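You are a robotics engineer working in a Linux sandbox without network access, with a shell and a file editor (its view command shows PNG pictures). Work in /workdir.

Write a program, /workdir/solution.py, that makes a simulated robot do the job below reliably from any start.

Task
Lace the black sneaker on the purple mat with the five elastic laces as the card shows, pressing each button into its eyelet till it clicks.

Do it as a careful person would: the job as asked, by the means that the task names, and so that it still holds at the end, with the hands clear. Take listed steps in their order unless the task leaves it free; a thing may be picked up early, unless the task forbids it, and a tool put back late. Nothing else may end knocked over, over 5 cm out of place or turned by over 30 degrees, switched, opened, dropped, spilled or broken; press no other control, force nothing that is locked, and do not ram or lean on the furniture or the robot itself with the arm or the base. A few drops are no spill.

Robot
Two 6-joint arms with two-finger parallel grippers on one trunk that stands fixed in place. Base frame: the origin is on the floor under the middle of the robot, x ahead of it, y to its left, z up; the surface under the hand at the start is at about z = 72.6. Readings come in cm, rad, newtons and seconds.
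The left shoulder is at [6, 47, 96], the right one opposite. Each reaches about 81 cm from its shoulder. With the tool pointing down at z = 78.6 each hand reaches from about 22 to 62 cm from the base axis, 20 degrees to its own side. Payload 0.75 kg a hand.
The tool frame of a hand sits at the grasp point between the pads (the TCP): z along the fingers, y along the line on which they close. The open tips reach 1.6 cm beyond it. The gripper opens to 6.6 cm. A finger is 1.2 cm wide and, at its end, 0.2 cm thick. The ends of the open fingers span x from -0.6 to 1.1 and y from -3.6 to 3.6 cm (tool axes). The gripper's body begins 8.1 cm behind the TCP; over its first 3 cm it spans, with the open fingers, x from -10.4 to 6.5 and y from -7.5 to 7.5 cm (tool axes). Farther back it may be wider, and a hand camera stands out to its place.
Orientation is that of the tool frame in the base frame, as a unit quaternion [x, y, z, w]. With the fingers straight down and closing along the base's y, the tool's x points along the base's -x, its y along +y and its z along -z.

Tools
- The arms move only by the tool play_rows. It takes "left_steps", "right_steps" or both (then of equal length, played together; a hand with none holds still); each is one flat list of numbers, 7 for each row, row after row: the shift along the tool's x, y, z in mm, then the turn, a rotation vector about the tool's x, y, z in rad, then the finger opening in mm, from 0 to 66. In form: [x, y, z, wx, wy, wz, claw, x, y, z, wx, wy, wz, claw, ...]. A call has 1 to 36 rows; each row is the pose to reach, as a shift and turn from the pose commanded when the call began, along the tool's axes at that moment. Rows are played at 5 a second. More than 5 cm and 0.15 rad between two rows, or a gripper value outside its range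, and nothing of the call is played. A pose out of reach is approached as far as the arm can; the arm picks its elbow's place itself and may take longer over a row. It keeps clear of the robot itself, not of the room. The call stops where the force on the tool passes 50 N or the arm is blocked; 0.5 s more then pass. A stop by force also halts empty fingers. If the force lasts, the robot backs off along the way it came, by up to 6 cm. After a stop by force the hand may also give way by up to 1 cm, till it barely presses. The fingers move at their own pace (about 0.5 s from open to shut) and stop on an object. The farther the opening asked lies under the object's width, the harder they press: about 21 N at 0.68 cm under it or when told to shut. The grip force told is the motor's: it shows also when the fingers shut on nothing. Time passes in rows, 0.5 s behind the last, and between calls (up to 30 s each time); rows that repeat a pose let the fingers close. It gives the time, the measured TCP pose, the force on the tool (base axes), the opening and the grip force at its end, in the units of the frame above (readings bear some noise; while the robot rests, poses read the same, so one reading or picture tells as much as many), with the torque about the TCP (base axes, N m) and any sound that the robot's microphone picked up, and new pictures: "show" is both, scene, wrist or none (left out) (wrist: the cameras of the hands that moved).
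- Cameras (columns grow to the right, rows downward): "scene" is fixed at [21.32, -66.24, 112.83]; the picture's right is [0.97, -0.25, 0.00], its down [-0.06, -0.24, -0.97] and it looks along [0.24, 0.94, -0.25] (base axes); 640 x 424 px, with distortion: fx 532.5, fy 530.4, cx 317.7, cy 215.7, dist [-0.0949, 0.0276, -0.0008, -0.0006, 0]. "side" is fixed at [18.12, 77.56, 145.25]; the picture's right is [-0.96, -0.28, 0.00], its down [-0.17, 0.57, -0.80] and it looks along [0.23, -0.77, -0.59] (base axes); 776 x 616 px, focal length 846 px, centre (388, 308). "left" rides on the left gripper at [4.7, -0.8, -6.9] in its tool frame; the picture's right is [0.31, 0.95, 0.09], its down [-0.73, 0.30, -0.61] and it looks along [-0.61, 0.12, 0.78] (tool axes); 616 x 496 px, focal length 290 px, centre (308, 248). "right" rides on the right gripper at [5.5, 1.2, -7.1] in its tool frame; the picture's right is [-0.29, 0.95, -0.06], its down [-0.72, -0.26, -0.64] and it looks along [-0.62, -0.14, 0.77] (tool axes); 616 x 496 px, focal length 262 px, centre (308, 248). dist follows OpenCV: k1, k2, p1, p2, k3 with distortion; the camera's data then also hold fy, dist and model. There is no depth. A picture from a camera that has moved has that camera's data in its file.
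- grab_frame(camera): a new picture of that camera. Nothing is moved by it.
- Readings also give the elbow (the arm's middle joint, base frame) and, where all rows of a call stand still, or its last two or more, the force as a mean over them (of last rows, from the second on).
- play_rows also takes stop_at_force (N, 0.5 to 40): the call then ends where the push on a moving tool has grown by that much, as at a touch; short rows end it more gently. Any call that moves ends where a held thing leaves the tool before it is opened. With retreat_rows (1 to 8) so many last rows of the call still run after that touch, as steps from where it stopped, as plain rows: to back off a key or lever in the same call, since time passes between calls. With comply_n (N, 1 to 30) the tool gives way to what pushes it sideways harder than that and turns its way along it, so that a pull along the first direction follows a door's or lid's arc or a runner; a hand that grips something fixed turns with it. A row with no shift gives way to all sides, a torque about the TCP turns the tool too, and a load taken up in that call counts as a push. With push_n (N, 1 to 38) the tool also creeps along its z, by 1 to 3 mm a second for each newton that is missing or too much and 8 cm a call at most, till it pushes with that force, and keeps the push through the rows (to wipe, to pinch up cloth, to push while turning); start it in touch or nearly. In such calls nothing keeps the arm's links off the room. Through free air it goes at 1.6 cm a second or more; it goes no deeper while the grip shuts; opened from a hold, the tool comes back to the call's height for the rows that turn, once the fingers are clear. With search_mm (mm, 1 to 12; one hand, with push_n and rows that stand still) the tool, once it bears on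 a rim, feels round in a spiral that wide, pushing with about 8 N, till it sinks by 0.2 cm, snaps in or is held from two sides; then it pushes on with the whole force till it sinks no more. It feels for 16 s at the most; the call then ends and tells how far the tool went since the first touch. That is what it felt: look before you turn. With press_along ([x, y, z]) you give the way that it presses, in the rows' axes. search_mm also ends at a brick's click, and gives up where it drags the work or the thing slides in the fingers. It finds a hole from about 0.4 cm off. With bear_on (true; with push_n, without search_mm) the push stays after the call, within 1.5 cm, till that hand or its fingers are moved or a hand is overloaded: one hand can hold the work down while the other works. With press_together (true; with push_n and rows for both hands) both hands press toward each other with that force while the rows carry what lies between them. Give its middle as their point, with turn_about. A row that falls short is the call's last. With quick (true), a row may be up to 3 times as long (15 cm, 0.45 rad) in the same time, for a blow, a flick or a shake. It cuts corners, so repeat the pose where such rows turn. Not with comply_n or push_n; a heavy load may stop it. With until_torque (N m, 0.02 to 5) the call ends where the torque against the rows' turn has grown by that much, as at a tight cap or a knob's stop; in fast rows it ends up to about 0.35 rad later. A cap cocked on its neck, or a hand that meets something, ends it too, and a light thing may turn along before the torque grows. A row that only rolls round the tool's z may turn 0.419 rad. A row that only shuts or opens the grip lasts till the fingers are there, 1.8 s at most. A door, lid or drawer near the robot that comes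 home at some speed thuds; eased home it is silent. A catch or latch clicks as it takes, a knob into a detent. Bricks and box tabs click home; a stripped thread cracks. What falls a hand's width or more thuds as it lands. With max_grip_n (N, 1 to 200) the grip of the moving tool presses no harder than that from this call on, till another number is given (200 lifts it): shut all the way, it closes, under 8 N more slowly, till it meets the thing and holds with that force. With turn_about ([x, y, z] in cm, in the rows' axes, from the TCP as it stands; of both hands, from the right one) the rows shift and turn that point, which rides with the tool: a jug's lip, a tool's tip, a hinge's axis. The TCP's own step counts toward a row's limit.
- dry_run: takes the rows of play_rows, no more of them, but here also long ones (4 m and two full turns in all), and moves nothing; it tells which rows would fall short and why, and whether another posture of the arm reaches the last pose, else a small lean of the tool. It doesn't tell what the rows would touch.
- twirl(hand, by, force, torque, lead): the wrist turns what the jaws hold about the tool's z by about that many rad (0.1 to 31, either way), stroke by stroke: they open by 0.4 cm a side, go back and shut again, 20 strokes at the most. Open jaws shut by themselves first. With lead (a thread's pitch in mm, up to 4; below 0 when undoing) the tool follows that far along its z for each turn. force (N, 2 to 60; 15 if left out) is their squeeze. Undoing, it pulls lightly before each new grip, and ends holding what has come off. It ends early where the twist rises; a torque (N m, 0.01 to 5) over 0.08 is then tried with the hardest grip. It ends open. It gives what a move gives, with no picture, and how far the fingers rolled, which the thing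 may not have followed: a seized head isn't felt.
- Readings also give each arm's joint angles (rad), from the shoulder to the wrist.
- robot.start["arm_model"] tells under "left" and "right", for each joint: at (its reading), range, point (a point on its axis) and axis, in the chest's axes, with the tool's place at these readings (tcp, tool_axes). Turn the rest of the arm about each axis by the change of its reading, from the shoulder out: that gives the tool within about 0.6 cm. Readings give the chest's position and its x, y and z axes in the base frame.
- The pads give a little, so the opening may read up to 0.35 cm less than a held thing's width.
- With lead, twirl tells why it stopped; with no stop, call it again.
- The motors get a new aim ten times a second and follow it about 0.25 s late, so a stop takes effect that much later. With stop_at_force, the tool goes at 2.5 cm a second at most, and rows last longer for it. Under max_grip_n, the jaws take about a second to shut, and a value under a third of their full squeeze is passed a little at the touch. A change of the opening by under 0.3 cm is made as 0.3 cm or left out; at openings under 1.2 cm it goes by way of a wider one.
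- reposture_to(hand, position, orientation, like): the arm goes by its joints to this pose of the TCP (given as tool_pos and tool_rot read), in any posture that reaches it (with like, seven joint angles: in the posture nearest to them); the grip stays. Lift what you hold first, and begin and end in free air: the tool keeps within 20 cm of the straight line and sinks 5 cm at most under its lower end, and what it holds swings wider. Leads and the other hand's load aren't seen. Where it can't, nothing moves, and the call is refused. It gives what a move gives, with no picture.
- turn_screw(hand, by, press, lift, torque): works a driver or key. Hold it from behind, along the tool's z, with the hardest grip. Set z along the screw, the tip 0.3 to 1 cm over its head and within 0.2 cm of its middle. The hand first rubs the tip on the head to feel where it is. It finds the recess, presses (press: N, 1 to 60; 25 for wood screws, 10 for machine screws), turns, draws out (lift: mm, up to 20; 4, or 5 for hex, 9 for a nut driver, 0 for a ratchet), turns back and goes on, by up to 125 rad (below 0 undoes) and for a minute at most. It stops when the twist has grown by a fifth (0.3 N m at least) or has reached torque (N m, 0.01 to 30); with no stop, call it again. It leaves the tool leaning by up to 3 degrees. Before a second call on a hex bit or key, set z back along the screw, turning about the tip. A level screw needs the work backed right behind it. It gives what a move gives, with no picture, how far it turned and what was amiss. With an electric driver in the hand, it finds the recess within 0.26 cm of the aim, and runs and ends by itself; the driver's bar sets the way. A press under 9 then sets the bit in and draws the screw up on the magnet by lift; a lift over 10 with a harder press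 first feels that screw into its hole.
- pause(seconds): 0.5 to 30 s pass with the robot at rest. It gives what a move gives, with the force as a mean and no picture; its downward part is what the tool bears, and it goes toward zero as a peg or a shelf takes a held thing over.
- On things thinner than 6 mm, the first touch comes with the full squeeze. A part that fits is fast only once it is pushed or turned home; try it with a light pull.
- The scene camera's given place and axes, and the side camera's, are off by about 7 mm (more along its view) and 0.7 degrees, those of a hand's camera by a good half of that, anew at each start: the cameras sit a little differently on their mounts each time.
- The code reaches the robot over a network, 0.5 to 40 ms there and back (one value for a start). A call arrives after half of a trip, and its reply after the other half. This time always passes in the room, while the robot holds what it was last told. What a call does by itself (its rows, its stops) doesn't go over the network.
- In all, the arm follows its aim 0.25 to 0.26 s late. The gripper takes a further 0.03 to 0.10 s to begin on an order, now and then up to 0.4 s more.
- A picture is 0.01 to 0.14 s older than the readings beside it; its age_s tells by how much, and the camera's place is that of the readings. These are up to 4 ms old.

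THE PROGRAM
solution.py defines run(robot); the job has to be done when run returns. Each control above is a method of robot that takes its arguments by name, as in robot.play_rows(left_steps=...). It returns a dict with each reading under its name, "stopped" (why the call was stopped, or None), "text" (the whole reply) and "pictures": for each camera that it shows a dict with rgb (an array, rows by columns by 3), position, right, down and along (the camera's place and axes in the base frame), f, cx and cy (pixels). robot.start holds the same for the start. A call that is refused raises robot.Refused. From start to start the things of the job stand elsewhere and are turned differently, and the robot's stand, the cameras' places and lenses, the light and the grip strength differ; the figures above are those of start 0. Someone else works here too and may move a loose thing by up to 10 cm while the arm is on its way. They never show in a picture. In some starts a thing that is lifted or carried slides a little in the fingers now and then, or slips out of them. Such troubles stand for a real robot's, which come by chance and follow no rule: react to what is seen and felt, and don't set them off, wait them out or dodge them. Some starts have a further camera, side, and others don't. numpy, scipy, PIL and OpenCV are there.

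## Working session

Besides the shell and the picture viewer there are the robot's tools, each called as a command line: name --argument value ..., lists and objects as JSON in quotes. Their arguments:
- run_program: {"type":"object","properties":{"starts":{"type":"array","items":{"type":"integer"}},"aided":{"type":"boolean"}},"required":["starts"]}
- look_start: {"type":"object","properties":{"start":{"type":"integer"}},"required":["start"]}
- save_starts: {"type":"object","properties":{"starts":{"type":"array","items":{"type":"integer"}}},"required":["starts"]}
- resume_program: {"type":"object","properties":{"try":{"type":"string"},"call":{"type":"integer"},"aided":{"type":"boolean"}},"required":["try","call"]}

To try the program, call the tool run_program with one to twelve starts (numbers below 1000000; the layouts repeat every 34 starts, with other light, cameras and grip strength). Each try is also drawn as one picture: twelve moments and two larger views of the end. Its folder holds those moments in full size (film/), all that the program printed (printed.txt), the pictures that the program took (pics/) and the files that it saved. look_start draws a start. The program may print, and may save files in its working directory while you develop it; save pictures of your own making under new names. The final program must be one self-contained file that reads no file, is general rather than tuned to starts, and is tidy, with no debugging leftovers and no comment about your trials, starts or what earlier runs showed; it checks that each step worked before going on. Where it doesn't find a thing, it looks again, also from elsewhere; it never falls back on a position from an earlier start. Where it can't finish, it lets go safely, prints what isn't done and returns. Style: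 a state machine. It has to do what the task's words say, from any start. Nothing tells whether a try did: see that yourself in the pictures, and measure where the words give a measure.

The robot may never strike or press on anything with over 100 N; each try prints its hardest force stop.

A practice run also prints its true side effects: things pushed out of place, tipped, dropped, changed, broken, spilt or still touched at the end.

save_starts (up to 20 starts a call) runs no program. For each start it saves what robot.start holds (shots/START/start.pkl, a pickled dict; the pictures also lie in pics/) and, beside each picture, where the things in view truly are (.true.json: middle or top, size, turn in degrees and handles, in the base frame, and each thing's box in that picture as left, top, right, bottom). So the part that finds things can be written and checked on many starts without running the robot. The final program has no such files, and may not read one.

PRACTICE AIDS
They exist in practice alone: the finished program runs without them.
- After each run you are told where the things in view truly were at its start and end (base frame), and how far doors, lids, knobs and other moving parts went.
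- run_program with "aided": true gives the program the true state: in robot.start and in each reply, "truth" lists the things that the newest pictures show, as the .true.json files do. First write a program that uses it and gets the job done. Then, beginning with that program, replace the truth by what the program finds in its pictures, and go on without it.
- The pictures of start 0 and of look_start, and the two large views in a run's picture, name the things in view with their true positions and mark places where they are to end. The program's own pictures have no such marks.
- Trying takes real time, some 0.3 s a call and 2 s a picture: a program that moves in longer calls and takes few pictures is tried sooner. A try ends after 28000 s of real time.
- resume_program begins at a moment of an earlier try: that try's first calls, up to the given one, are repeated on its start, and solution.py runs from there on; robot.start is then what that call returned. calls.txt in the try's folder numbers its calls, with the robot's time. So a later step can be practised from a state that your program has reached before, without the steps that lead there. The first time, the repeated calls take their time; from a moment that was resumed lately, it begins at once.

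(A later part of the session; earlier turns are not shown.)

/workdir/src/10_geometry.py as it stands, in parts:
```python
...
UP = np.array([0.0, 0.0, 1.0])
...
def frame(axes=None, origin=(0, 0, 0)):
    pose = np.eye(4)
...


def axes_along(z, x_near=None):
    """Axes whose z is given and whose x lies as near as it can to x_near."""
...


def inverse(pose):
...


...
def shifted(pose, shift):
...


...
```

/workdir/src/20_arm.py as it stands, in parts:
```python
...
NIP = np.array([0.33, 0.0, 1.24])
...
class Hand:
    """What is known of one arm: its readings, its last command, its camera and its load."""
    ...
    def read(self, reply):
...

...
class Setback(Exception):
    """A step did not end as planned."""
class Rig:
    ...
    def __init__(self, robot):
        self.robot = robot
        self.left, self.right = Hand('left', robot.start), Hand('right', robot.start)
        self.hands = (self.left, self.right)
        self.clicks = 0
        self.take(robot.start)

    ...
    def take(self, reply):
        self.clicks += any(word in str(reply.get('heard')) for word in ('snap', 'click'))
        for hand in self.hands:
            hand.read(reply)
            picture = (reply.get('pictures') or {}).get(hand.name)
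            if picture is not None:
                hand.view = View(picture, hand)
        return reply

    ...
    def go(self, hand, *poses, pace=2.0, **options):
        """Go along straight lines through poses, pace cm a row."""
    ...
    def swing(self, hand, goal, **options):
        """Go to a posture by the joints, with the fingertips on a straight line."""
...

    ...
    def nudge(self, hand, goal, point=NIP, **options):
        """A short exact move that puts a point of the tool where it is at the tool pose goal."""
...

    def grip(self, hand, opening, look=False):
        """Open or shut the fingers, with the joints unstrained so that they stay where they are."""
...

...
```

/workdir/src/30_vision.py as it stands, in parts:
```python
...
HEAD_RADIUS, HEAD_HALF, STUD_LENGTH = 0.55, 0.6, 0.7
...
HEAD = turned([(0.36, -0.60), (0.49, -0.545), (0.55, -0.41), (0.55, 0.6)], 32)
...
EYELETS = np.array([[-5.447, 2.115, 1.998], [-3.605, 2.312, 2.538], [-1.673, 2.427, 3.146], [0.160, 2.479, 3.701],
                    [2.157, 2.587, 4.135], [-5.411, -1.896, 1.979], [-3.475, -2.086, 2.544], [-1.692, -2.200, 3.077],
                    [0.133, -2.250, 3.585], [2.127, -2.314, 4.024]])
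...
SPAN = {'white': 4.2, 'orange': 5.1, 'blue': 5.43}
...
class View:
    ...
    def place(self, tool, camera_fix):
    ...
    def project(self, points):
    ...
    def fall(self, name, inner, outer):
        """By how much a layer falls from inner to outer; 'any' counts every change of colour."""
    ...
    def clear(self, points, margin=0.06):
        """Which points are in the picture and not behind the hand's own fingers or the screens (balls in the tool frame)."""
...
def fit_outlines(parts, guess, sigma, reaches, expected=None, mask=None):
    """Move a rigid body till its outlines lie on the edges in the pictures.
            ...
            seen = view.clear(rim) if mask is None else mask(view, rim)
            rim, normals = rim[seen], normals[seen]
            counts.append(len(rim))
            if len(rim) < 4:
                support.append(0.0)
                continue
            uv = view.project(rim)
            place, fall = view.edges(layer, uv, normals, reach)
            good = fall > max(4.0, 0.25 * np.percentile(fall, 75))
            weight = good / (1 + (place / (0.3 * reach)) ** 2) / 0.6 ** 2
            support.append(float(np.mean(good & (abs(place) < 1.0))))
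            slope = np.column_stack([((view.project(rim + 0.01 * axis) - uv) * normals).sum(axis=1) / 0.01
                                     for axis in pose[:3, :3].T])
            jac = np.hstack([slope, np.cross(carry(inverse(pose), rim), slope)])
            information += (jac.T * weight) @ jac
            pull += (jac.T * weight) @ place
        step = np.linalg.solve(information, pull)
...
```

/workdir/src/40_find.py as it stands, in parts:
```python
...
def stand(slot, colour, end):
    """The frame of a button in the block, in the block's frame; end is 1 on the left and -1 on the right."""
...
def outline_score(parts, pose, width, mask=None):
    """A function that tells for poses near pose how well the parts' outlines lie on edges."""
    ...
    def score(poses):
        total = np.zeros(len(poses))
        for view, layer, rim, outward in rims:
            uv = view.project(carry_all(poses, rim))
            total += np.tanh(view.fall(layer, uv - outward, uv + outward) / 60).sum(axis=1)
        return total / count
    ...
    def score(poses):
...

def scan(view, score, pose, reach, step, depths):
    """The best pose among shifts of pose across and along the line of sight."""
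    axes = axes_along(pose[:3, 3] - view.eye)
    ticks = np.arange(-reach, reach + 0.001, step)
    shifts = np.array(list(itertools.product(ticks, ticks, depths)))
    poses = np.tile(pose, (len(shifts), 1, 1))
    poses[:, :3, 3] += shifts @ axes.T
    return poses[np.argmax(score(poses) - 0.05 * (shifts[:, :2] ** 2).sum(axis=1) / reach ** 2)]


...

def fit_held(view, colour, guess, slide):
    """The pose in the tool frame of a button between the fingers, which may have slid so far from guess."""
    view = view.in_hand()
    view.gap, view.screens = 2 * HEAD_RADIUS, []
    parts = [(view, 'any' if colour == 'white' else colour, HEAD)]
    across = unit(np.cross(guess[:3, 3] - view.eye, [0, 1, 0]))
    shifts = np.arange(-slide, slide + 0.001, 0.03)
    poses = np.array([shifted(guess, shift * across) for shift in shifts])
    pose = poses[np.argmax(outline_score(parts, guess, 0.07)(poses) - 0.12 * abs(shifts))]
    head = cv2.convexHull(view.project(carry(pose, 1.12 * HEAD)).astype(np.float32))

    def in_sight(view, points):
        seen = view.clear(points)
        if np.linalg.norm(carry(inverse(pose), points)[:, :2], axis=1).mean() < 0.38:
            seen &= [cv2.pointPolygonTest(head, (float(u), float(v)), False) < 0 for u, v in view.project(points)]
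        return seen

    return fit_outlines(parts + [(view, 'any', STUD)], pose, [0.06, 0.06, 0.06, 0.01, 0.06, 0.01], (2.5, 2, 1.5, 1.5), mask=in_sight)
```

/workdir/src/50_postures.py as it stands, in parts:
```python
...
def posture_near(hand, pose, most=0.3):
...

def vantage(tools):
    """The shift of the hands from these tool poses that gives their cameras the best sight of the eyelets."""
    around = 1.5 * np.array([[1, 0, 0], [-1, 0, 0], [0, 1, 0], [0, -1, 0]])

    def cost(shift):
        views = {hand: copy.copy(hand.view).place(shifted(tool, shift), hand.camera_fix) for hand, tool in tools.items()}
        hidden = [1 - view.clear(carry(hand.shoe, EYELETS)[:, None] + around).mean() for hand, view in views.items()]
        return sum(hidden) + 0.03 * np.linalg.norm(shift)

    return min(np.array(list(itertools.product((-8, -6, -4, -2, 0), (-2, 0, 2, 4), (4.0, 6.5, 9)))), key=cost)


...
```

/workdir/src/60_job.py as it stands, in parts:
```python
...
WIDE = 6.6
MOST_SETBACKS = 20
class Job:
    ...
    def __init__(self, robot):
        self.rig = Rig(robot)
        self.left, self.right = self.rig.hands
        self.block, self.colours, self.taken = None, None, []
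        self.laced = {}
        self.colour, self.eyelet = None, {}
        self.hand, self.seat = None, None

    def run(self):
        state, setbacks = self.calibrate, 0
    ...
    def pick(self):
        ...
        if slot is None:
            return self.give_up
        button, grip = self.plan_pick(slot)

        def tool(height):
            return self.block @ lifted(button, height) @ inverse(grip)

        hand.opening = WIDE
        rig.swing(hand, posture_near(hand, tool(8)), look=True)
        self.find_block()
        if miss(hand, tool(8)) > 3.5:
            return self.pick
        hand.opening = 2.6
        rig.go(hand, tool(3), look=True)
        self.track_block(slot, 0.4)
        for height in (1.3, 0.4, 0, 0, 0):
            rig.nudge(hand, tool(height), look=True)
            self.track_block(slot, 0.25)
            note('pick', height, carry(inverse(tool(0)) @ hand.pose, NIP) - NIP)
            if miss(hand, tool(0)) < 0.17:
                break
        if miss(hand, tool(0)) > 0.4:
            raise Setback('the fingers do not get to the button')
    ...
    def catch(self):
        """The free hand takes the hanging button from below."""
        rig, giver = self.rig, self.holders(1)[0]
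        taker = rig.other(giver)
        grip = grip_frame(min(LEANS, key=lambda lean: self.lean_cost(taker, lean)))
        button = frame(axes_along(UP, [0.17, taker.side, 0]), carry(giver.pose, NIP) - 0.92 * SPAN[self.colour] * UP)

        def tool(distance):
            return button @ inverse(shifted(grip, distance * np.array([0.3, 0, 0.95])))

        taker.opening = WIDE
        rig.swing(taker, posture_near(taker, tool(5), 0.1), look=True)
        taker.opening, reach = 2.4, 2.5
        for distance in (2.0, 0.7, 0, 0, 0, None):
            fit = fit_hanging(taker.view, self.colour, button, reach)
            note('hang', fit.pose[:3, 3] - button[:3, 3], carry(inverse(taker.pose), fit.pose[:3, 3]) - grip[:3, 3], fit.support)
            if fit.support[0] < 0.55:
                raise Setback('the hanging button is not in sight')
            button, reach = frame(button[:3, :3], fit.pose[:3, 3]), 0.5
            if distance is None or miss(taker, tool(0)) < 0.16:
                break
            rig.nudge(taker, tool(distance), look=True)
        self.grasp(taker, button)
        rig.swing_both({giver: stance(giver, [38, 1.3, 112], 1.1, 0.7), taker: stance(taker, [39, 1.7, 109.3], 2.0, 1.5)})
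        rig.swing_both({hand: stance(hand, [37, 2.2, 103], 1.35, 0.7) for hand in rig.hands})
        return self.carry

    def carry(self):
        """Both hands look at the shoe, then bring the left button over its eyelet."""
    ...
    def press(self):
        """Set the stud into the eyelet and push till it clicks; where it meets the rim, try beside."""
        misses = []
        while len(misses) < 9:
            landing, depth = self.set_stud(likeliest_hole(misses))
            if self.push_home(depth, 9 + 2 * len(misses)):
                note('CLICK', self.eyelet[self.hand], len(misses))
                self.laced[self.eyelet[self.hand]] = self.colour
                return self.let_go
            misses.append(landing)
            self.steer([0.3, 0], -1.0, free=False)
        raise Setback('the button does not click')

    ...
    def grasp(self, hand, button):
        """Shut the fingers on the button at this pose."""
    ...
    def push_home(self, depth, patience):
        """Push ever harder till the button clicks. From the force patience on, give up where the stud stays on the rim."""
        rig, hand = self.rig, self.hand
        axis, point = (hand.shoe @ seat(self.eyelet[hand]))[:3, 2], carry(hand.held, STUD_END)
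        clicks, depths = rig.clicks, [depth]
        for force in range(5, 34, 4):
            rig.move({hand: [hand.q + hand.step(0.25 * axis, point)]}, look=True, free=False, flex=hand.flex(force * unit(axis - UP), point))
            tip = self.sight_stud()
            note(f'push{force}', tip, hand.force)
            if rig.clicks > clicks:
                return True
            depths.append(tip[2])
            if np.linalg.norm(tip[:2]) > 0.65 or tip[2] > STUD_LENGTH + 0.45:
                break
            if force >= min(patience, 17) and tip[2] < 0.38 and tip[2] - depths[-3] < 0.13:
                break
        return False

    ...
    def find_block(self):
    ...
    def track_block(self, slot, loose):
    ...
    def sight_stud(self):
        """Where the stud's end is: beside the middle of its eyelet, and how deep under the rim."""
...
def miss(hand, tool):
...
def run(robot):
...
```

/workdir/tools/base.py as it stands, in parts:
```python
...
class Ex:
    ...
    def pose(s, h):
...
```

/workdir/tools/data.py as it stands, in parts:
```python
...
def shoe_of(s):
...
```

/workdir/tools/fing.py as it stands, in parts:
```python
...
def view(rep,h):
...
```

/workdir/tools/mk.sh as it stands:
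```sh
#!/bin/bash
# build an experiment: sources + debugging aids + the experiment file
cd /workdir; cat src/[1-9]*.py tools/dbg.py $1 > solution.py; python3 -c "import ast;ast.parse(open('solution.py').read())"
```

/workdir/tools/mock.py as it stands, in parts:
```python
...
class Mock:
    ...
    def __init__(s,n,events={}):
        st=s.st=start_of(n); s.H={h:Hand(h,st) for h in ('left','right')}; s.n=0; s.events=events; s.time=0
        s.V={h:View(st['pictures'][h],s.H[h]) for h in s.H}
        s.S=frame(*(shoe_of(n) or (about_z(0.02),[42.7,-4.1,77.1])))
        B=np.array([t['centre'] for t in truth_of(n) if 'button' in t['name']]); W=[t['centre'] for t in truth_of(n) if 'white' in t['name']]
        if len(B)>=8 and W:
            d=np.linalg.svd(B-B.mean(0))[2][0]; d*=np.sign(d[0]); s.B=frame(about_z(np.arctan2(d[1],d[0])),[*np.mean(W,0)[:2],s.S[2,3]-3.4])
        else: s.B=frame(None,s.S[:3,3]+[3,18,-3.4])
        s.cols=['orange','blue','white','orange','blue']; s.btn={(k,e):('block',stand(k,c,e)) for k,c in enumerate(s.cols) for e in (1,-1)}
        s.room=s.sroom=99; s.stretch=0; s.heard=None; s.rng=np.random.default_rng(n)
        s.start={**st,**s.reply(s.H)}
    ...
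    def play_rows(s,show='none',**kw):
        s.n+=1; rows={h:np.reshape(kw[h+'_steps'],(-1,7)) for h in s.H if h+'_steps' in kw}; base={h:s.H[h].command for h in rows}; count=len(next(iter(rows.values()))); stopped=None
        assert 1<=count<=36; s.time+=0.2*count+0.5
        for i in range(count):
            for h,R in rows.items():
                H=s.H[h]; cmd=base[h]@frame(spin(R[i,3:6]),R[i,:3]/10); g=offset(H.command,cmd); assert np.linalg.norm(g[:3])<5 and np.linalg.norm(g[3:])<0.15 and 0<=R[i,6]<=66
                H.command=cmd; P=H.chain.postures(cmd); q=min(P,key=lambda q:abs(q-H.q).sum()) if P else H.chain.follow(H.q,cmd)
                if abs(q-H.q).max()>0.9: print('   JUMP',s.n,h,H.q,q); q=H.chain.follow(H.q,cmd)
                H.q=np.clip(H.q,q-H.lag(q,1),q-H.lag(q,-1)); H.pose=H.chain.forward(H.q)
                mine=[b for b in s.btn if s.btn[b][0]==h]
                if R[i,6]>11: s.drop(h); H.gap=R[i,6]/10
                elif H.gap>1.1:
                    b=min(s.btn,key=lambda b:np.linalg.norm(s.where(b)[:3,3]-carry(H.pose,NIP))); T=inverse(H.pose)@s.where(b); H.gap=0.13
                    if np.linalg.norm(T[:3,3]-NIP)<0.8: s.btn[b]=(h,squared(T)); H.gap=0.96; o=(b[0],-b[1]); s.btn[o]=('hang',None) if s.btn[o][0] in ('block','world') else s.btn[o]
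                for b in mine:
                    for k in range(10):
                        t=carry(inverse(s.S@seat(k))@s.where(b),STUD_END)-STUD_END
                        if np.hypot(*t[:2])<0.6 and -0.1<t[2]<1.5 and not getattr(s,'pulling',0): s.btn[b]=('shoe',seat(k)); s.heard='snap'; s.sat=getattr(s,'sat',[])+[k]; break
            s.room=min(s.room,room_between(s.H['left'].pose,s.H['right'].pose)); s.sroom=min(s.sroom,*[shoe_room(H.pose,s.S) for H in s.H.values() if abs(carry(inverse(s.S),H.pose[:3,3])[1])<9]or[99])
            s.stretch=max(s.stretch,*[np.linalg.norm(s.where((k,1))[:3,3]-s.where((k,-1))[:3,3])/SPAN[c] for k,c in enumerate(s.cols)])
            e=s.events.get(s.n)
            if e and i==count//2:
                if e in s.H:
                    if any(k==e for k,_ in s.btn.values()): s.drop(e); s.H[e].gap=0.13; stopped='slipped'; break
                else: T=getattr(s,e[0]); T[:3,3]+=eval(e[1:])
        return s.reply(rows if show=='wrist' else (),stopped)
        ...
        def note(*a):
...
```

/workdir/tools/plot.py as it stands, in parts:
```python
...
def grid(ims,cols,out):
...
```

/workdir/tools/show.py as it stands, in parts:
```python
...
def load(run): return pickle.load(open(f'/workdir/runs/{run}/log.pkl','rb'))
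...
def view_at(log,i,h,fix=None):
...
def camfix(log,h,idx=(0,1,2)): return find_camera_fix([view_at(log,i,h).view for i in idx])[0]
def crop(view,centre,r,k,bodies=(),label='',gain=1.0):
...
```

```bash
cd /workdir; python3 - <<'EOF'
p='/workdir/src/60_job.py'; s=open(p).read()
s=s.replace("        misses = []\n        while","        misses, self.rig.clicked = [], False\n        while")
s=s.replace("        clicks, depths = rig.clicks, [depth]\n        for force in range(5, 34, 4):\n","        depths = [depth]\n        for force in range(5, 34, 4):\n")
s=s.replace('''            tip = self.sight_stud()
            note(f'push{force}', tip, hand.force)
            if rig.clicks > clicks:
                return True
''','''            note(f'push{force}', self.sight_stud(), hand.force) if rig.clicked else None
            if rig.clicked:
                return True
            tip = self.sight_stud()
            note(f'push{force}', tip, hand.force)
''')
open(p,'w').write(s)
p='/workdir/src/20_arm.py'; s=open(p).read()
s=s.replace("self.clicks = 0","self.clicked = False").replace("self.clicks += any","self.clicked |= any")
open(p,'w').write(s)
EOF
timeout 550 python3 tools/mock.py 2 0 1 4 29 2>&1 | tail -30; grep -v "\]   " /tmp/mock2.txt | sed -n 20,60p | cut -c1-180
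```

```text
catch: the hanging button is not in sight
catch: the hanging button is not in sight
catch: the hanging button is not in sight
catch: the hanging button is not in sight
catch: the hanging button is not in sight
catch: the hanging button is not in sight
Not done: the white lace from eyelet 0 to 5
4 calls 342 t 731 sat [4, 8, 3, 9, 2, 6, 1, 7] room 2.3 2.1 stretch 1.40 cpu 34
locate_block: the laces are not in sight
locate_block: the laces are not in sight
locate_block: the laces are not in sight
locate_block: the laces are not in sight
locate_block: the laces are not in sight
locate_block: the laces are not in sight
locate_block: the laces are not in sight
locate_block: the laces are not in sight
locate_block: the laces are not in sight
locate_block: the laces are not in sight
locate_block: the laces are not in sight
locate_block: the laces are not in sight
locate_block: the laces are not in sight
locate_block: the laces are not in sight
locate_block: the laces are not in sight
locate_block: the laces are not in sight
locate_block: the laces are not in sight
locate_block: the laces are not in sight
locate_block: the laces are not in sight
locate_block: the laces are not in sight
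Not done: the blue lace from eyelet 4 to 8, the blue lace from eyelet 3 to 9, the orange lace from eyelet 2 to 6, the orange lace from eyelet 1 to 7, the white lace from eyelet 0 to 5
29 calls 198 t 387 sat [] room 13.4 15.3 stretch 1.00 cpu 83
[18] hang [ 0.   -0.01  0.01] [ 0.01  0.02 -0.02] [1.]
[19] grasped right 0.96 [0.33 0.   1.23] [ 0.   21.05  0.  ]
[21] STATE carry
[22] identify left 4 [-0.07  0.12 -0.04  0.    0.01  0.01] [0, 1, 2, 3, 4, 6, 7, 8, 9] [] 4.95 4.497
[22] identify right 4 [-0.02 -0.    0.03 -0.01  0.    0.  ] [0, 1, 2, 3, 4, 5, 6, 7, 8] [] 4.95 2.929
[23] follow left [ 0.    0.01  0.01 -0.   -0.01 -0.  ] [1, 2, 3, 4, 7] [] 2.75 3.28
[23] follow right [ 0.02  0.01 -0.06  0.01  0.    0.  ] [0, 1, 2, 3, 4, 5, 6, 7, 8] [] 4.949 5.124
[24] follow left [-0.03  0.01  0.05  0.    0.01 -0.01] [2, 3, 4] [] 1.646 2.166
[24] follow right [ 0. -0. -0.  0. -0.  0.] [0, 1, 2, 3, 4, 5, 6, 7, 8, 9] [] 5.271 5.388
[24] carry [-4. -2.  4.] [-1.04  0.92  0.96  0.28  0.55 -1.33] [ 0.46  0.37  1.9   0.82  0.67 -0.07] 4.239
[24] STATE press
[26] aim [0. 0.] [ 0.1 -0. ] [ 0.41 -0.04 -0.31]
[27] touch [ 0.1  -0.01] [ 0.15 -0.01 -0.05] [0 0 0]
[28] touch [ 0.09 -0.  ] [-0.16  0.03  0.24] [0 0 0]
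[29] push5 [0.17 0.93 1.21] [0 0 0]
[32] aim [-0.1  0. ] [-0.11  0.  ] [ 0.24 -0.04 -0.35]
[33] touch [ 0.06 -0.04] [ 0.2  -0.06 -0.14] [0 0 0]
[34] touch [ 0.01 -0.01] [-0.15  0.01  0.16] [0 0 0]
[35] push5 [0.07 0.9  1.19] [0 0 0]
[38] aim [-0.15  0.  ] [-0.16  0.01] [ 0.15 -0.02 -0.32]
[39] touch [-0.06  0.  ] [-0.   -0.   -0.06] [0 0 0]
[40] touch [-0.06 -0.  ] [-0.22  0.01  0.16] [0 0 0]
[41] push5 [0.04 0.87 1.14] [0 0 0]
[44] aim [-0.2   0.05] [-0.09  0.09] [ 0.18  0.06 -0.28]
[45] touch [-0.12  0.02] [-0.07  0.01 -0.06] [0 0 0]
[46] touch [-0.12  0.03] [-0.28  0.05  0.17] [0 0 0]
[47] push5 [-0.04  0.88  1.12] [0 0 0]
[50] aim [0.25 0.  ] [ 0.27 -0.07] [ 0.61 -0.11 -0.35]
[51] touch [ 0.37 -0.08] [ 0.48 -0.09 -0.11] [0 0 0]
[52] touch [ 0.38 -0.  ] [0.22 0.01 0.16] [0 0 0]
[53] touch [ 0.29 -0.01] [0.04 0.02 0.43] [0 0 0]
[54] push5 [0.31 0.92 1.42] [0 0 0]
[57] aim [-0.2  -0.15] [-0.1  -0.14] [ 0.23 -0.18 -0.34]
[58] touch [-0.05 -0.2 ] [-0.02 -0.2  -0.03] [0 0 0]
[59] touch [-0.13 -0.16] [-0.33 -0.14  0.2 ] [0 0 0]
[60] push5 [-0.09  0.73  1.19] [0 0 0]
[63] aim [0.05 0.25] [0.02 0.26] [ 0.38  0.22 -0.36]
[64] touch [0.1  0.22] [ 0.18  0.21 -0.09] [0 0 0]
[65] touch [0.14 0.23] [-0.02  0.24  0.16] [0 0 0]
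[66] push5 [0.3  1.11 1.06] [0 0 0]
[69] aim [-0.3  0.1] [-0.31  0.1 ] [ 0.    0.06 -0.32]
```

```bash
cd /workdir; sed -i 's/if np.hypot(\*t\[:2\])<0.6 and -0.1<t\[2\]<1.5/if abs(t[0])<0.6 and abs(t[1])<1.3 and -0.15<t[2]<1.5/' tools/mock.py; grep -m3 "block" /tmp/mock29.txt | cut -c1-200; grep -B3 -m2 "SETBACK the hanging" /tmp/mock4.txt | cut -c1-200; cat > /tmp/t.py <<'EOF'
__name__='x'; exec(open('/workdir/tools/mock.py').read())
m=Mock(29); print(m.B[:3,3],m.S[:3,3]); MOST_SETBACKS=1; run(m); a=m.last['left']['rgb']
m=Mock(4); run(m); grid([a,m.last['right']['rgb']],2,'/workdir/view/m.png')
EOF
python3 /tmp/t.py | cut -c1-150
```

```text
[4] STATE locate_block
[5] block 0.665 ['orange', 'blue', 'white', 'orange', 'blue'] [41.46  4.88 73.82] [0.   0.43 0.2  0.31 0.21 0.77 0.   0.54 0.   0.85]
[6] block 0.71 ['orange', 'blue', 'white', 'orange', 'blue'] [41.55  2.82 72.94] [0.06 0.19 0.06 0.27 0.   0.27 0.06 0.14 0.19 0.21]
[225] STATE offer
[227] STATE catch
[228] hang [ 0.5  -1.53 -1.98] [2.24 0.25 2.3 ] [0.45]
[228] SETBACK the hanging button is not in sight
--
[232] STATE offer
[233] STATE catch
[234] hang [ 0.45 -1.37 -1.77] [2.17 0.22 2.57] [0.44]
[234] SETBACK the hanging button is not in sight
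[41.4  0.6 73.7] [42.7 -4.1 77.1]
locate_block: the laces are not in sight
Not done: the blue lace from eyelet 4 to 8, the blue lace from eyelet 3 to 9, the orange lace from eyelet 2 to 6, the orange lace from eyelet 1 to 7, 
catch: the hanging button is not in sight
Not done: the white lace from eyelet 0 to 5
```

View /workdir/view/m.png

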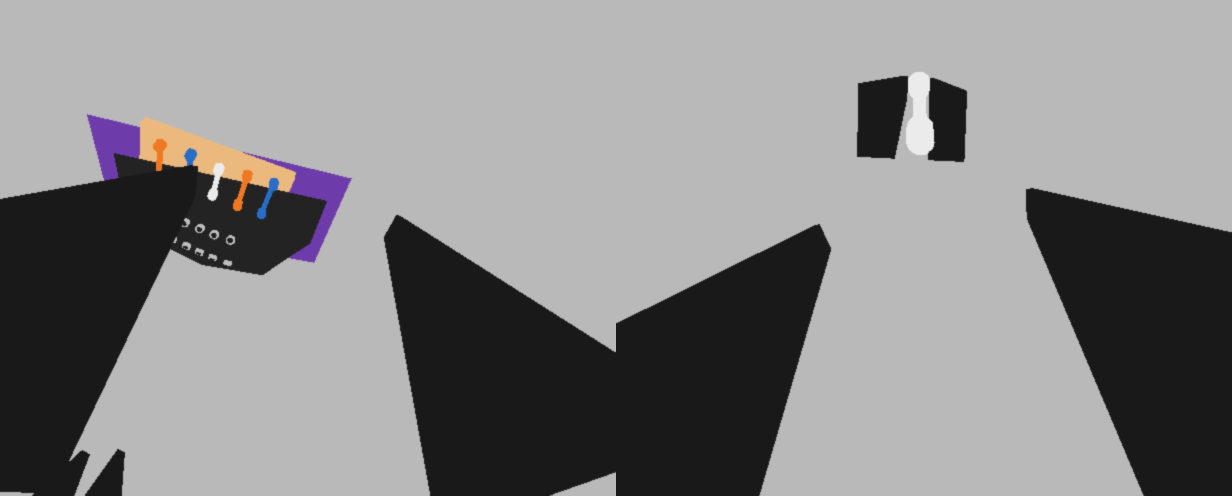

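```bash
cd /workdir; python3 - <<'EOF'
p='/workdir/src/40_find.py'; s=open(p).read()
old=s[s.index("def scan("):s.index("def fit_held(")]
new='''def scan(view, score, pose, reach, step, depths, count):
    """The best poses, each apart from the others, among shifts of pose across and along the line of sight."""
    axes = axes_along(pose[:3, 3] - view.eye)
    ticks = np.arange(-reach, reach + 0.001, step)
    shifts = np.array(list(itertools.product(ticks, ticks, depths)))
    poses = np.tile(pose, (len(shifts), 1, 1))
    poses[:, :3, 3] += shifts @ axes.T
    values, best = score(poses) - 0.05 * (shifts[:, :2] ** 2).sum(axis=1) / reach ** 2, []
    while len(best) < count and values.max() > -np.inf:
        best.append(values.argmax())
        values[np.linalg.norm(shifts[:, :2] - shifts[best[-1], :2], axis=1) < 0.3] = -np.inf
    return poses[best]


def fit_hanging(view, colour, guess, reach):
    """The pose of a button that hangs on its band with the stud up."""
    parts = [(view, 'any' if colour == 'white' else colour, HEAD)]
    poses = scan(view, outline_score(parts, guess, 0.15), guess, reach, 0.1, reach * np.array([-0.5, 0, 0.5]), 6)
    fits = [fit_outlines(parts, pose, [1, 1, 1, 0.05, 0.05, 0.01], (4, 3, 2, 2, 1.5)) for pose in poses]
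    return max(fits, key=lambda fit: fit.support[0] - 0.1 * np.sum((fit.pose[:3, 3] - guess[:3, 3]) ** 2) / reach ** 2)


'''
s=s.replace(old,new)
s=s.replace("np.tanh(view.fall(layer, uv - outward, uv + outward) / 60)","np.tanh(view.fall(layer, uv - outward, uv + outward) / (25 if layer == 'any' else 60))")
open(p,'w').write(s)
p='/workdir/src/60_job.py'; s=open(p).read()
old=s[s.index("        button = frame(axes_along(UP, [0.17"):s.index("        self.grasp(taker, button)")]
new='''        below = carry(giver.pose, NIP) - 0.92 * SPAN[self.colour] * UP
        reach = 1.0 if taker in self.mismatch else 2.8
        button = frame(axes_along(UP, [0.17, taker.side, 0]), below + self.mismatch.pop(taker, 0))

        def tool(distance):
            return button @ inverse(shifted(grip, distance * np.array([0.3, 0, 0.95])))

        taker.opening = WIDE
        rig.swing(taker, posture_near(taker, tool(5), 0.1), look=True)
        taker.opening = 2.4
        for distance in (2.0, 0.7, 0, 0, 0, None):
            fit = fit_hanging(taker.view, self.colour, button, reach)
            note('hang', fit.pose[:3, 3] - button[:3, 3], carry(inverse(taker.pose), fit.pose[:3, 3]) - grip[:3, 3], fit.support)
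            if fit.support[0] < 0.55:
                raise Setback('the hanging button is not in sight')
            button, reach = frame(button[:3, :3], fit.pose[:3, 3]), 0.6
            if distance is None or miss(taker, tool(0)) < 0.16:
                break
            rig.nudge(taker, tool(distance), look=True)
'''
s=s.replace(old,new)
s=s.replace("        self.grasp(taker, button)\n","        self.grasp(taker, button)\n        self.mismatch[taker] = button[:3, 3] - below\n")
s=s.replace("        self.hand, self.seat = None, None\n","        self.hand, self.seat = None, None\n        self.mismatch = {}\n")
open(p,'w').write(s)
p='/workdir/tools/mock.py'; s=open(p).read()
s=s.replace("        else: s.B=frame(None,s.S[:3,3]+[3,18,-3.4])\n","        else: s.B=frame(None,s.S[:3,3]+[3,18,-3.4])\n        if not shoe_of(n): s.S[1,3]=s.B[1,3]-16.5\n")
open(p,'w').write(s)
EOF
cat > /tmp/t.py <<'EOF'
exec(open('/workdir/tools/show.py').read())
ims=[]
for run,idx in (('016_start9',range(207,212)),('015_start4',None)):
    log=load(run); fix=camfix(log,'right',(0,1))
    if idx is None: idx=[int(l[1:].split()[0]) for l in open(f'/workdir/runs/{run}/debug.txt') if '] hang' in l][:4]
    L=Hand('left',log[0][2]); L.read(log[idx[0]][2]); [L.read(log[j][2]) for j in range(idx[0])]
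    b=frame(axes_along(UP,[0.17,-1,0]),carry(L.pose,NIP)-0.92*4.2*UP); reach=2.8
    for i in list(idx)[:4]:
        v=view_at(log,i,'right',fix).view; f=fit_hanging(v,'white',b,reach); print(run,i,f.pose[:3,3]-b[:3,3],f.support); b=frame(b[:3,:3],f.pose[:3,3]); reach=0.6
        ims.append(crop(v,v.project(b[:3,3]),75,2,[(carry(f.pose,HEAD),(255,0,0))],str(i)))
grid(ims,4,'/workdir/view/a.png')
EOF
python3 /tmp/t.py; timeout 500 python3 tools/mock.py 2 0 1 4 29 2>&1 | uniq -c | tail -20
```

```text
      1 All ten buttons have clicked and are seen in their eyelets.
      1 2 calls 203 t 398 sat [4, 8, 3, 9, 2, 6, 1, 7, 0, 5] room 2.4 2.8 stretch 1.40 cpu 29
     20 pick: the block is not where it was
      1 Not done: the blue lace from eyelet 3 to 9, the orange lace from eyelet 2 to 6, the orange lace from eyelet 1 to 7, the white lace from eyelet 0 to 5
      1 0 calls 197 t 400 sat [4, 8] room 2.6 3.0 stretch 1.37 cpu 33
     20 catch: the hanging button is not in sight
      1 Not done: the white lace from eyelet 0 to 5
      1 1 calls 286 t 675 sat [4, 8, 3, 9, 2, 6, 1, 7] room 2.4 -1.1 stretch 1.40 cpu 33
     20 catch: the hanging button is not in sight
      1 Not done: the white lace from eyelet 0 to 5
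      1 4 calls 286 t 675 sat [4, 8, 3, 9, 2, 6, 1, 7] room 2.4 2.8 stretch 1.39 cpu 32
     20 pick: the block is not where it was
      1 Not done: the blue lace from eyelet 3 to 9, the orange lace from eyelet 2 to 6, the orange lace from eyelet 1 to 7, the white lace from eyelet 0 to 5
      1 29 calls 197 t 408 sat [4, 8] room 2.6 2.9 stretch 1.35 cpu 34Traceback (most recent call last):
  File "/tmp/t.py", line 9, in <module>
    v=view_at(log,i,'right',fix).view; f=fit_hanging(v,'white',b,reach); print(run,i,f.pose[:3,3]-b[:3,3],f.support); b=frame(b[:3,:3],f.pose[:3,3]); reach=0.6
      ~~~~~~~^^^^^^^^^^^^^^^^^^^
  File "<string>", line 12, in view_at
  File "<string>", line 5, in pic
KeyError: 'right'
```

View /workdir/view/a.png

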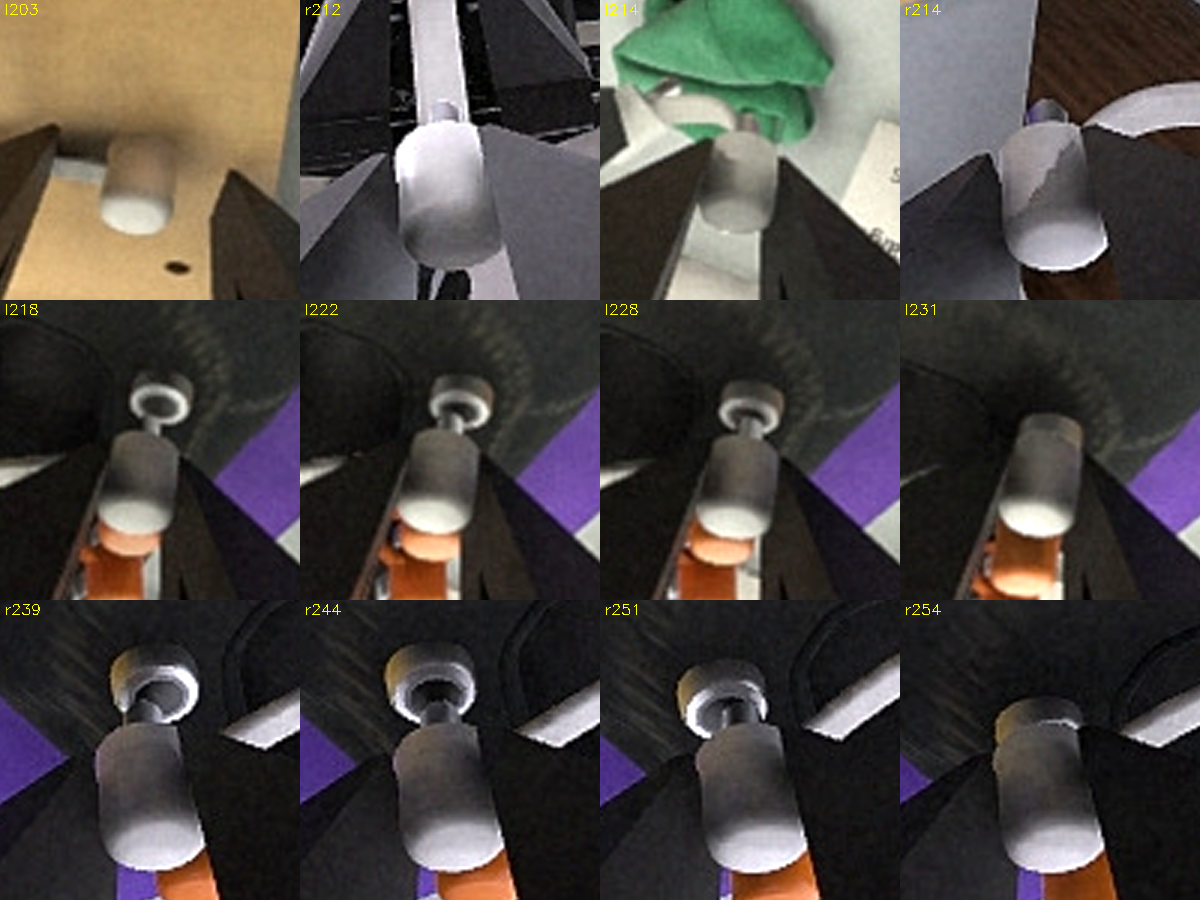

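```bash
cd /workdir; python3 - <<'EOF'
p='/workdir/src/50_postures.py'; s=open(p).read()
s=s.replace('''def vantage(tools):
    """The shift of the hands from these tool poses that gives their cameras the best sight of the eyelets."""''','''def vantage(tools, points):
    """The shift of the hands from these tool poses that gives their cameras the best sight of the points."""''')
old=s[s.index("        views = {hand: copy.copy(hand.view)"):s.index("    return min(np.array(list(itertools.product((-8")]
s=s.replace(old,'''        views = [copy.copy(hand.view).place(shifted(tool, shift), hand.camera_fix) for hand, tool in tools.items()]
        for view, hand in zip(views, tools):
            view.gap, view.screens = max(hand.opening, 2 * HEAD_RADIUS), []
        return sum(1 - view.clear(points[:, None] + around).mean() for view in views) + 0.03 * np.linalg.norm(shift)

''')
open(p,'w').write(s)
p='/workdir/src/60_job.py'; s=open(p).read()
s=s.replace("vantage(tools)","vantage(tools, carry(left.shoe, EYELETS))")
s=s.replace('''        rig.swing(hand, posture_near(hand, tool(8)), look=True)
        self.find_block()
        if miss(hand, tool(8)) > 3.5:
''','''        heads = [stand(k, colour, end)[:3, 3] for k, colour in enumerate(self.colours) for end in (1, -1)]
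        shift = vantage({hand: tool(4)}, carry(self.block, heads))
        rig.swing(hand, posture_near(hand, shifted(tool(4), shift)), look=True)
        self.find_block()
        if miss(hand, shifted(tool(4), shift)) > 3.5:
''')
s=s.replace("        rig.go(hand, tool(3), look=True)\n        self.track_block(slot, 0.4)","        rig.swing(hand, posture_near(hand, tool(3), 0.05), look=True)\n        self.track_block(slot, 0.5)")
open(p,'w').write(s)
EOF
grep -m1 -B4 "SETBACK the hang" /tmp/mock1.txt | cut -c1-150; grep "\] hang" runs/016_start9/debug.txt | tail -6 | cut -c1-120;  sed -i 's/range(207,212)/range(208,212)/' /tmp/t.py; python3 /tmp/t.py
```

```text
[168]   held left 0.96 [ 0.33 -0.01  1.16] 22.044 [ 0.82 -0.01  2.37] [0.87 1.  ]
[169] STATE offer
[171] STATE catch
[172] hang [ 0.03 -0.12 -0.28] [1.56 0.02 4.53] [0.48]
[172] SETBACK the hanging button is not in sight
[167 t=336.2] hang [-0.14  0.16  0.13] [ 0.07 -0.23  0.95] [0.78] [55]
[168 t=337.3] hang [ 0.11 -0.14 -0.16] [ 0.05 -0.1  -0.01] [0.61] [59]
[208 t=418.8] hang [ 1.13 -1.87 -0.18] [3.25 0.73 3.61] [1.] [56]
[209 t=420.8] hang [0.17 0.07 0.18] [0.3  0.51 1.76] [0.96] [52]
[210 t=422.2] hang [-0.01  0.03 -0.03] [0.18 0.08 0.72] [0.63] [57]
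[211 t=423.4] hang [ 0.02 -0.03  0.05] [0.02 0.07 0.03] [0.56] [61]
016_start9 208 [ 1.128 -1.859 -0.152] [1.]
016_start9 209 [0.173 0.062 0.152] [0.962]
016_start9 210 [-0.039  0.095  0.022] [0.875]
016_start9 211 [-0.005  0.049  0.079] [0.759]Traceback (most recent call last):
  File "/tmp/t.py", line 9, in <module>
    v=view_at(log,i,'right',fix).view; f=fit_hanging(v,'white',b,reach); print(run,i,f.pose[:3,3]-b[:3,3],f.support); b=frame(b[:3,:3],f.pose[:3,3]); reach=0.6
      ~~~~~~~^^^^^^^^^^^^^^^^^^^
  File "<string>", line 12, in view_at
  File "<string>", line 5, in pic
KeyError: 'right'
```

View /workdir/view/a.png

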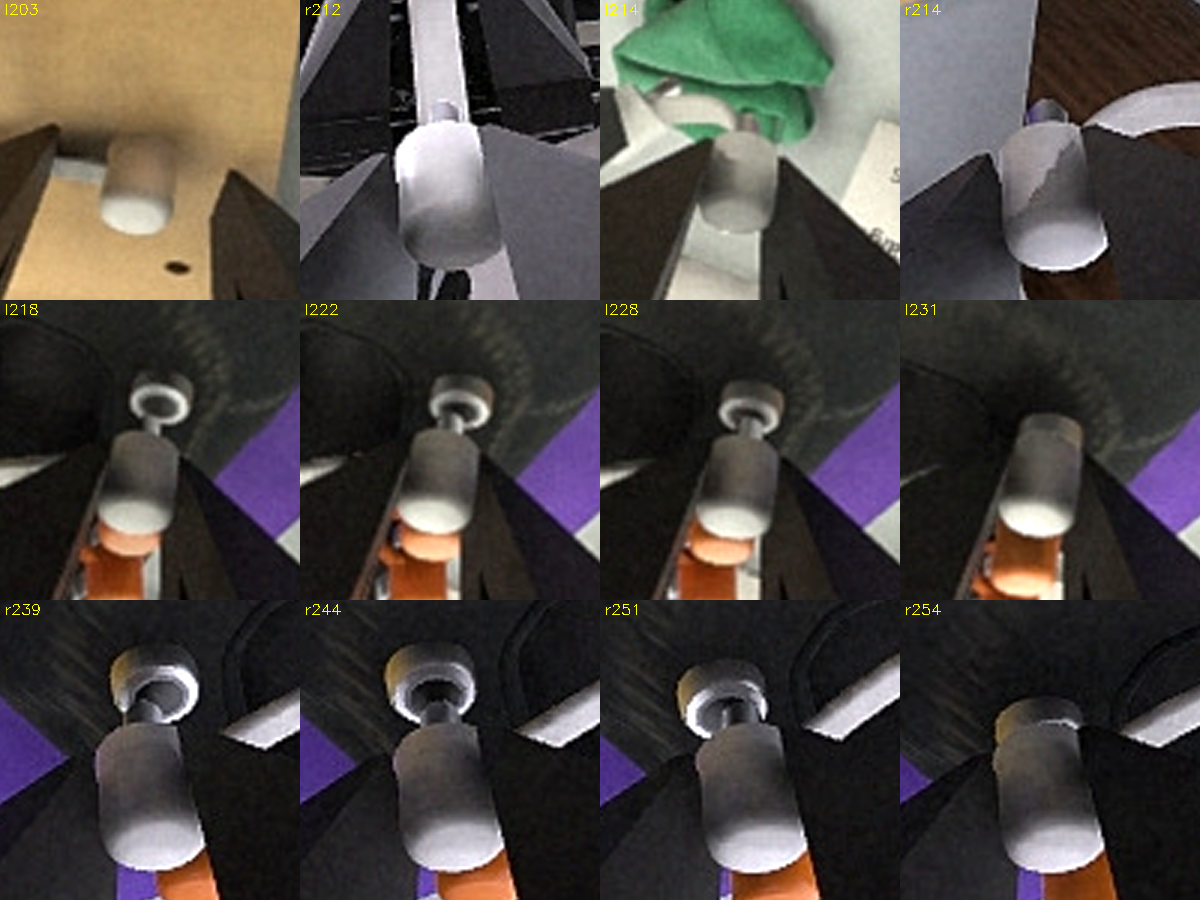

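```bash
cd /workdir; sed -i 's/good = fall > max(4.0, 0.25 \* np.percentile(fall, 75))/good = fall > np.clip(0.25 * np.percentile(fall, 75), 4, 14)/' src/30_vision.py; sed -i 's/if fit.support\[0\] < 0.55:/if fit.support[0] < 0.4:/' src/60_job.py; (timeout 550 python3 tools/mock.py 0 1 4 29 7 12 2>&1 | uniq -c | tail -20 > /tmp/o1) & timeout 550 python3 tools/mock.py 19 28 9 11 3 20 2>&1 | uniq -c | tail -20; wait; cat /tmp/o1
```

```text
      1 All ten buttons have clicked and are seen in their eyelets.
      1 19 calls 204 t 404 sat [4, 8, 3, 9, 2, 6, 1, 7, 0, 5] room 2.2 2.8 stretch 1.40 cpu 30
      1 All ten buttons have clicked and are seen in their eyelets.
      1 28 calls 204 t 415 sat [4, 8, 3, 9, 2, 6, 1, 7, 0, 5] room 2.1 2.9 stretch 1.40 cpu 28
      1 All ten buttons have clicked and are seen in their eyelets.
      1 9 calls 204 t 407 sat [4, 8, 3, 9, 2, 6, 1, 7, 0, 5] room 2.3 2.9 stretch 1.41 cpu 29
      1 All ten buttons have clicked and are seen in their eyelets.
      1 11 calls 204 t 414 sat [4, 8, 3, 9, 2, 6, 1, 7, 0, 5] room 2.3 0.0 stretch 1.41 cpu 28
      1 All ten buttons have clicked and are seen in their eyelets.
      1 3 calls 205 t 407 sat [4, 8, 3, 9, 2, 6, 1, 7, 0, 5] room 2.4 2.9 stretch 1.41 cpu 27
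      1 All ten buttons have clicked and are seen in their eyelets.
      1 20 calls 203 t 408 sat [4, 8, 3, 9, 2, 6, 1, 7, 0, 5] room 2.0 2.9 stretch 1.40 cpu 27
      1 All ten buttons have clicked and are seen in their eyelets.
      1 0 calls 204 t 400 sat [4, 8, 3, 9, 2, 6, 1, 7, 0, 5] room 2.3 2.8 stretch 1.44 cpu 30
      1 All ten buttons have clicked and are seen in their eyelets.
      1 1 calls 205 t 406 sat [4, 8, 3, 9, 2, 6, 1, 7, 0, 5] room 2.2 1.0 stretch 1.40 cpu 29
      1 All ten buttons have clicked and are seen in their eyelets.
      1 4 calls 204 t 408 sat [4, 8, 3, 9, 2, 6, 1, 7, 0, 5] room 2.0 2.9 stretch 1.39 cpu 29
      1 All ten buttons have clicked and are seen in their eyelets.
      1 29 calls 203 t 396 sat [4, 8, 3, 9, 2, 6, 1, 7, 0, 5] room 2.6 2.9 stretch 1.40 cpu 26
      1 All ten buttons have clicked and are seen in their eyelets.
      1 7 calls 203 t 407 sat [4, 8, 3, 9, 2, 6, 1, 7, 0, 5] room 2.3 2.8 stretch 1.40 cpu 26
      1 All ten buttons have clicked and are seen in their eyelets.
      1 12 calls 207 t 423 sat [4, 8, 3, 9, 2, 6, 1, 7, 0, 5] room 1.6 2.7 stretch 1.39 cpu 28
```

```bash
cd /workdir; tools/mk.sh
```

```text
(no output)
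```

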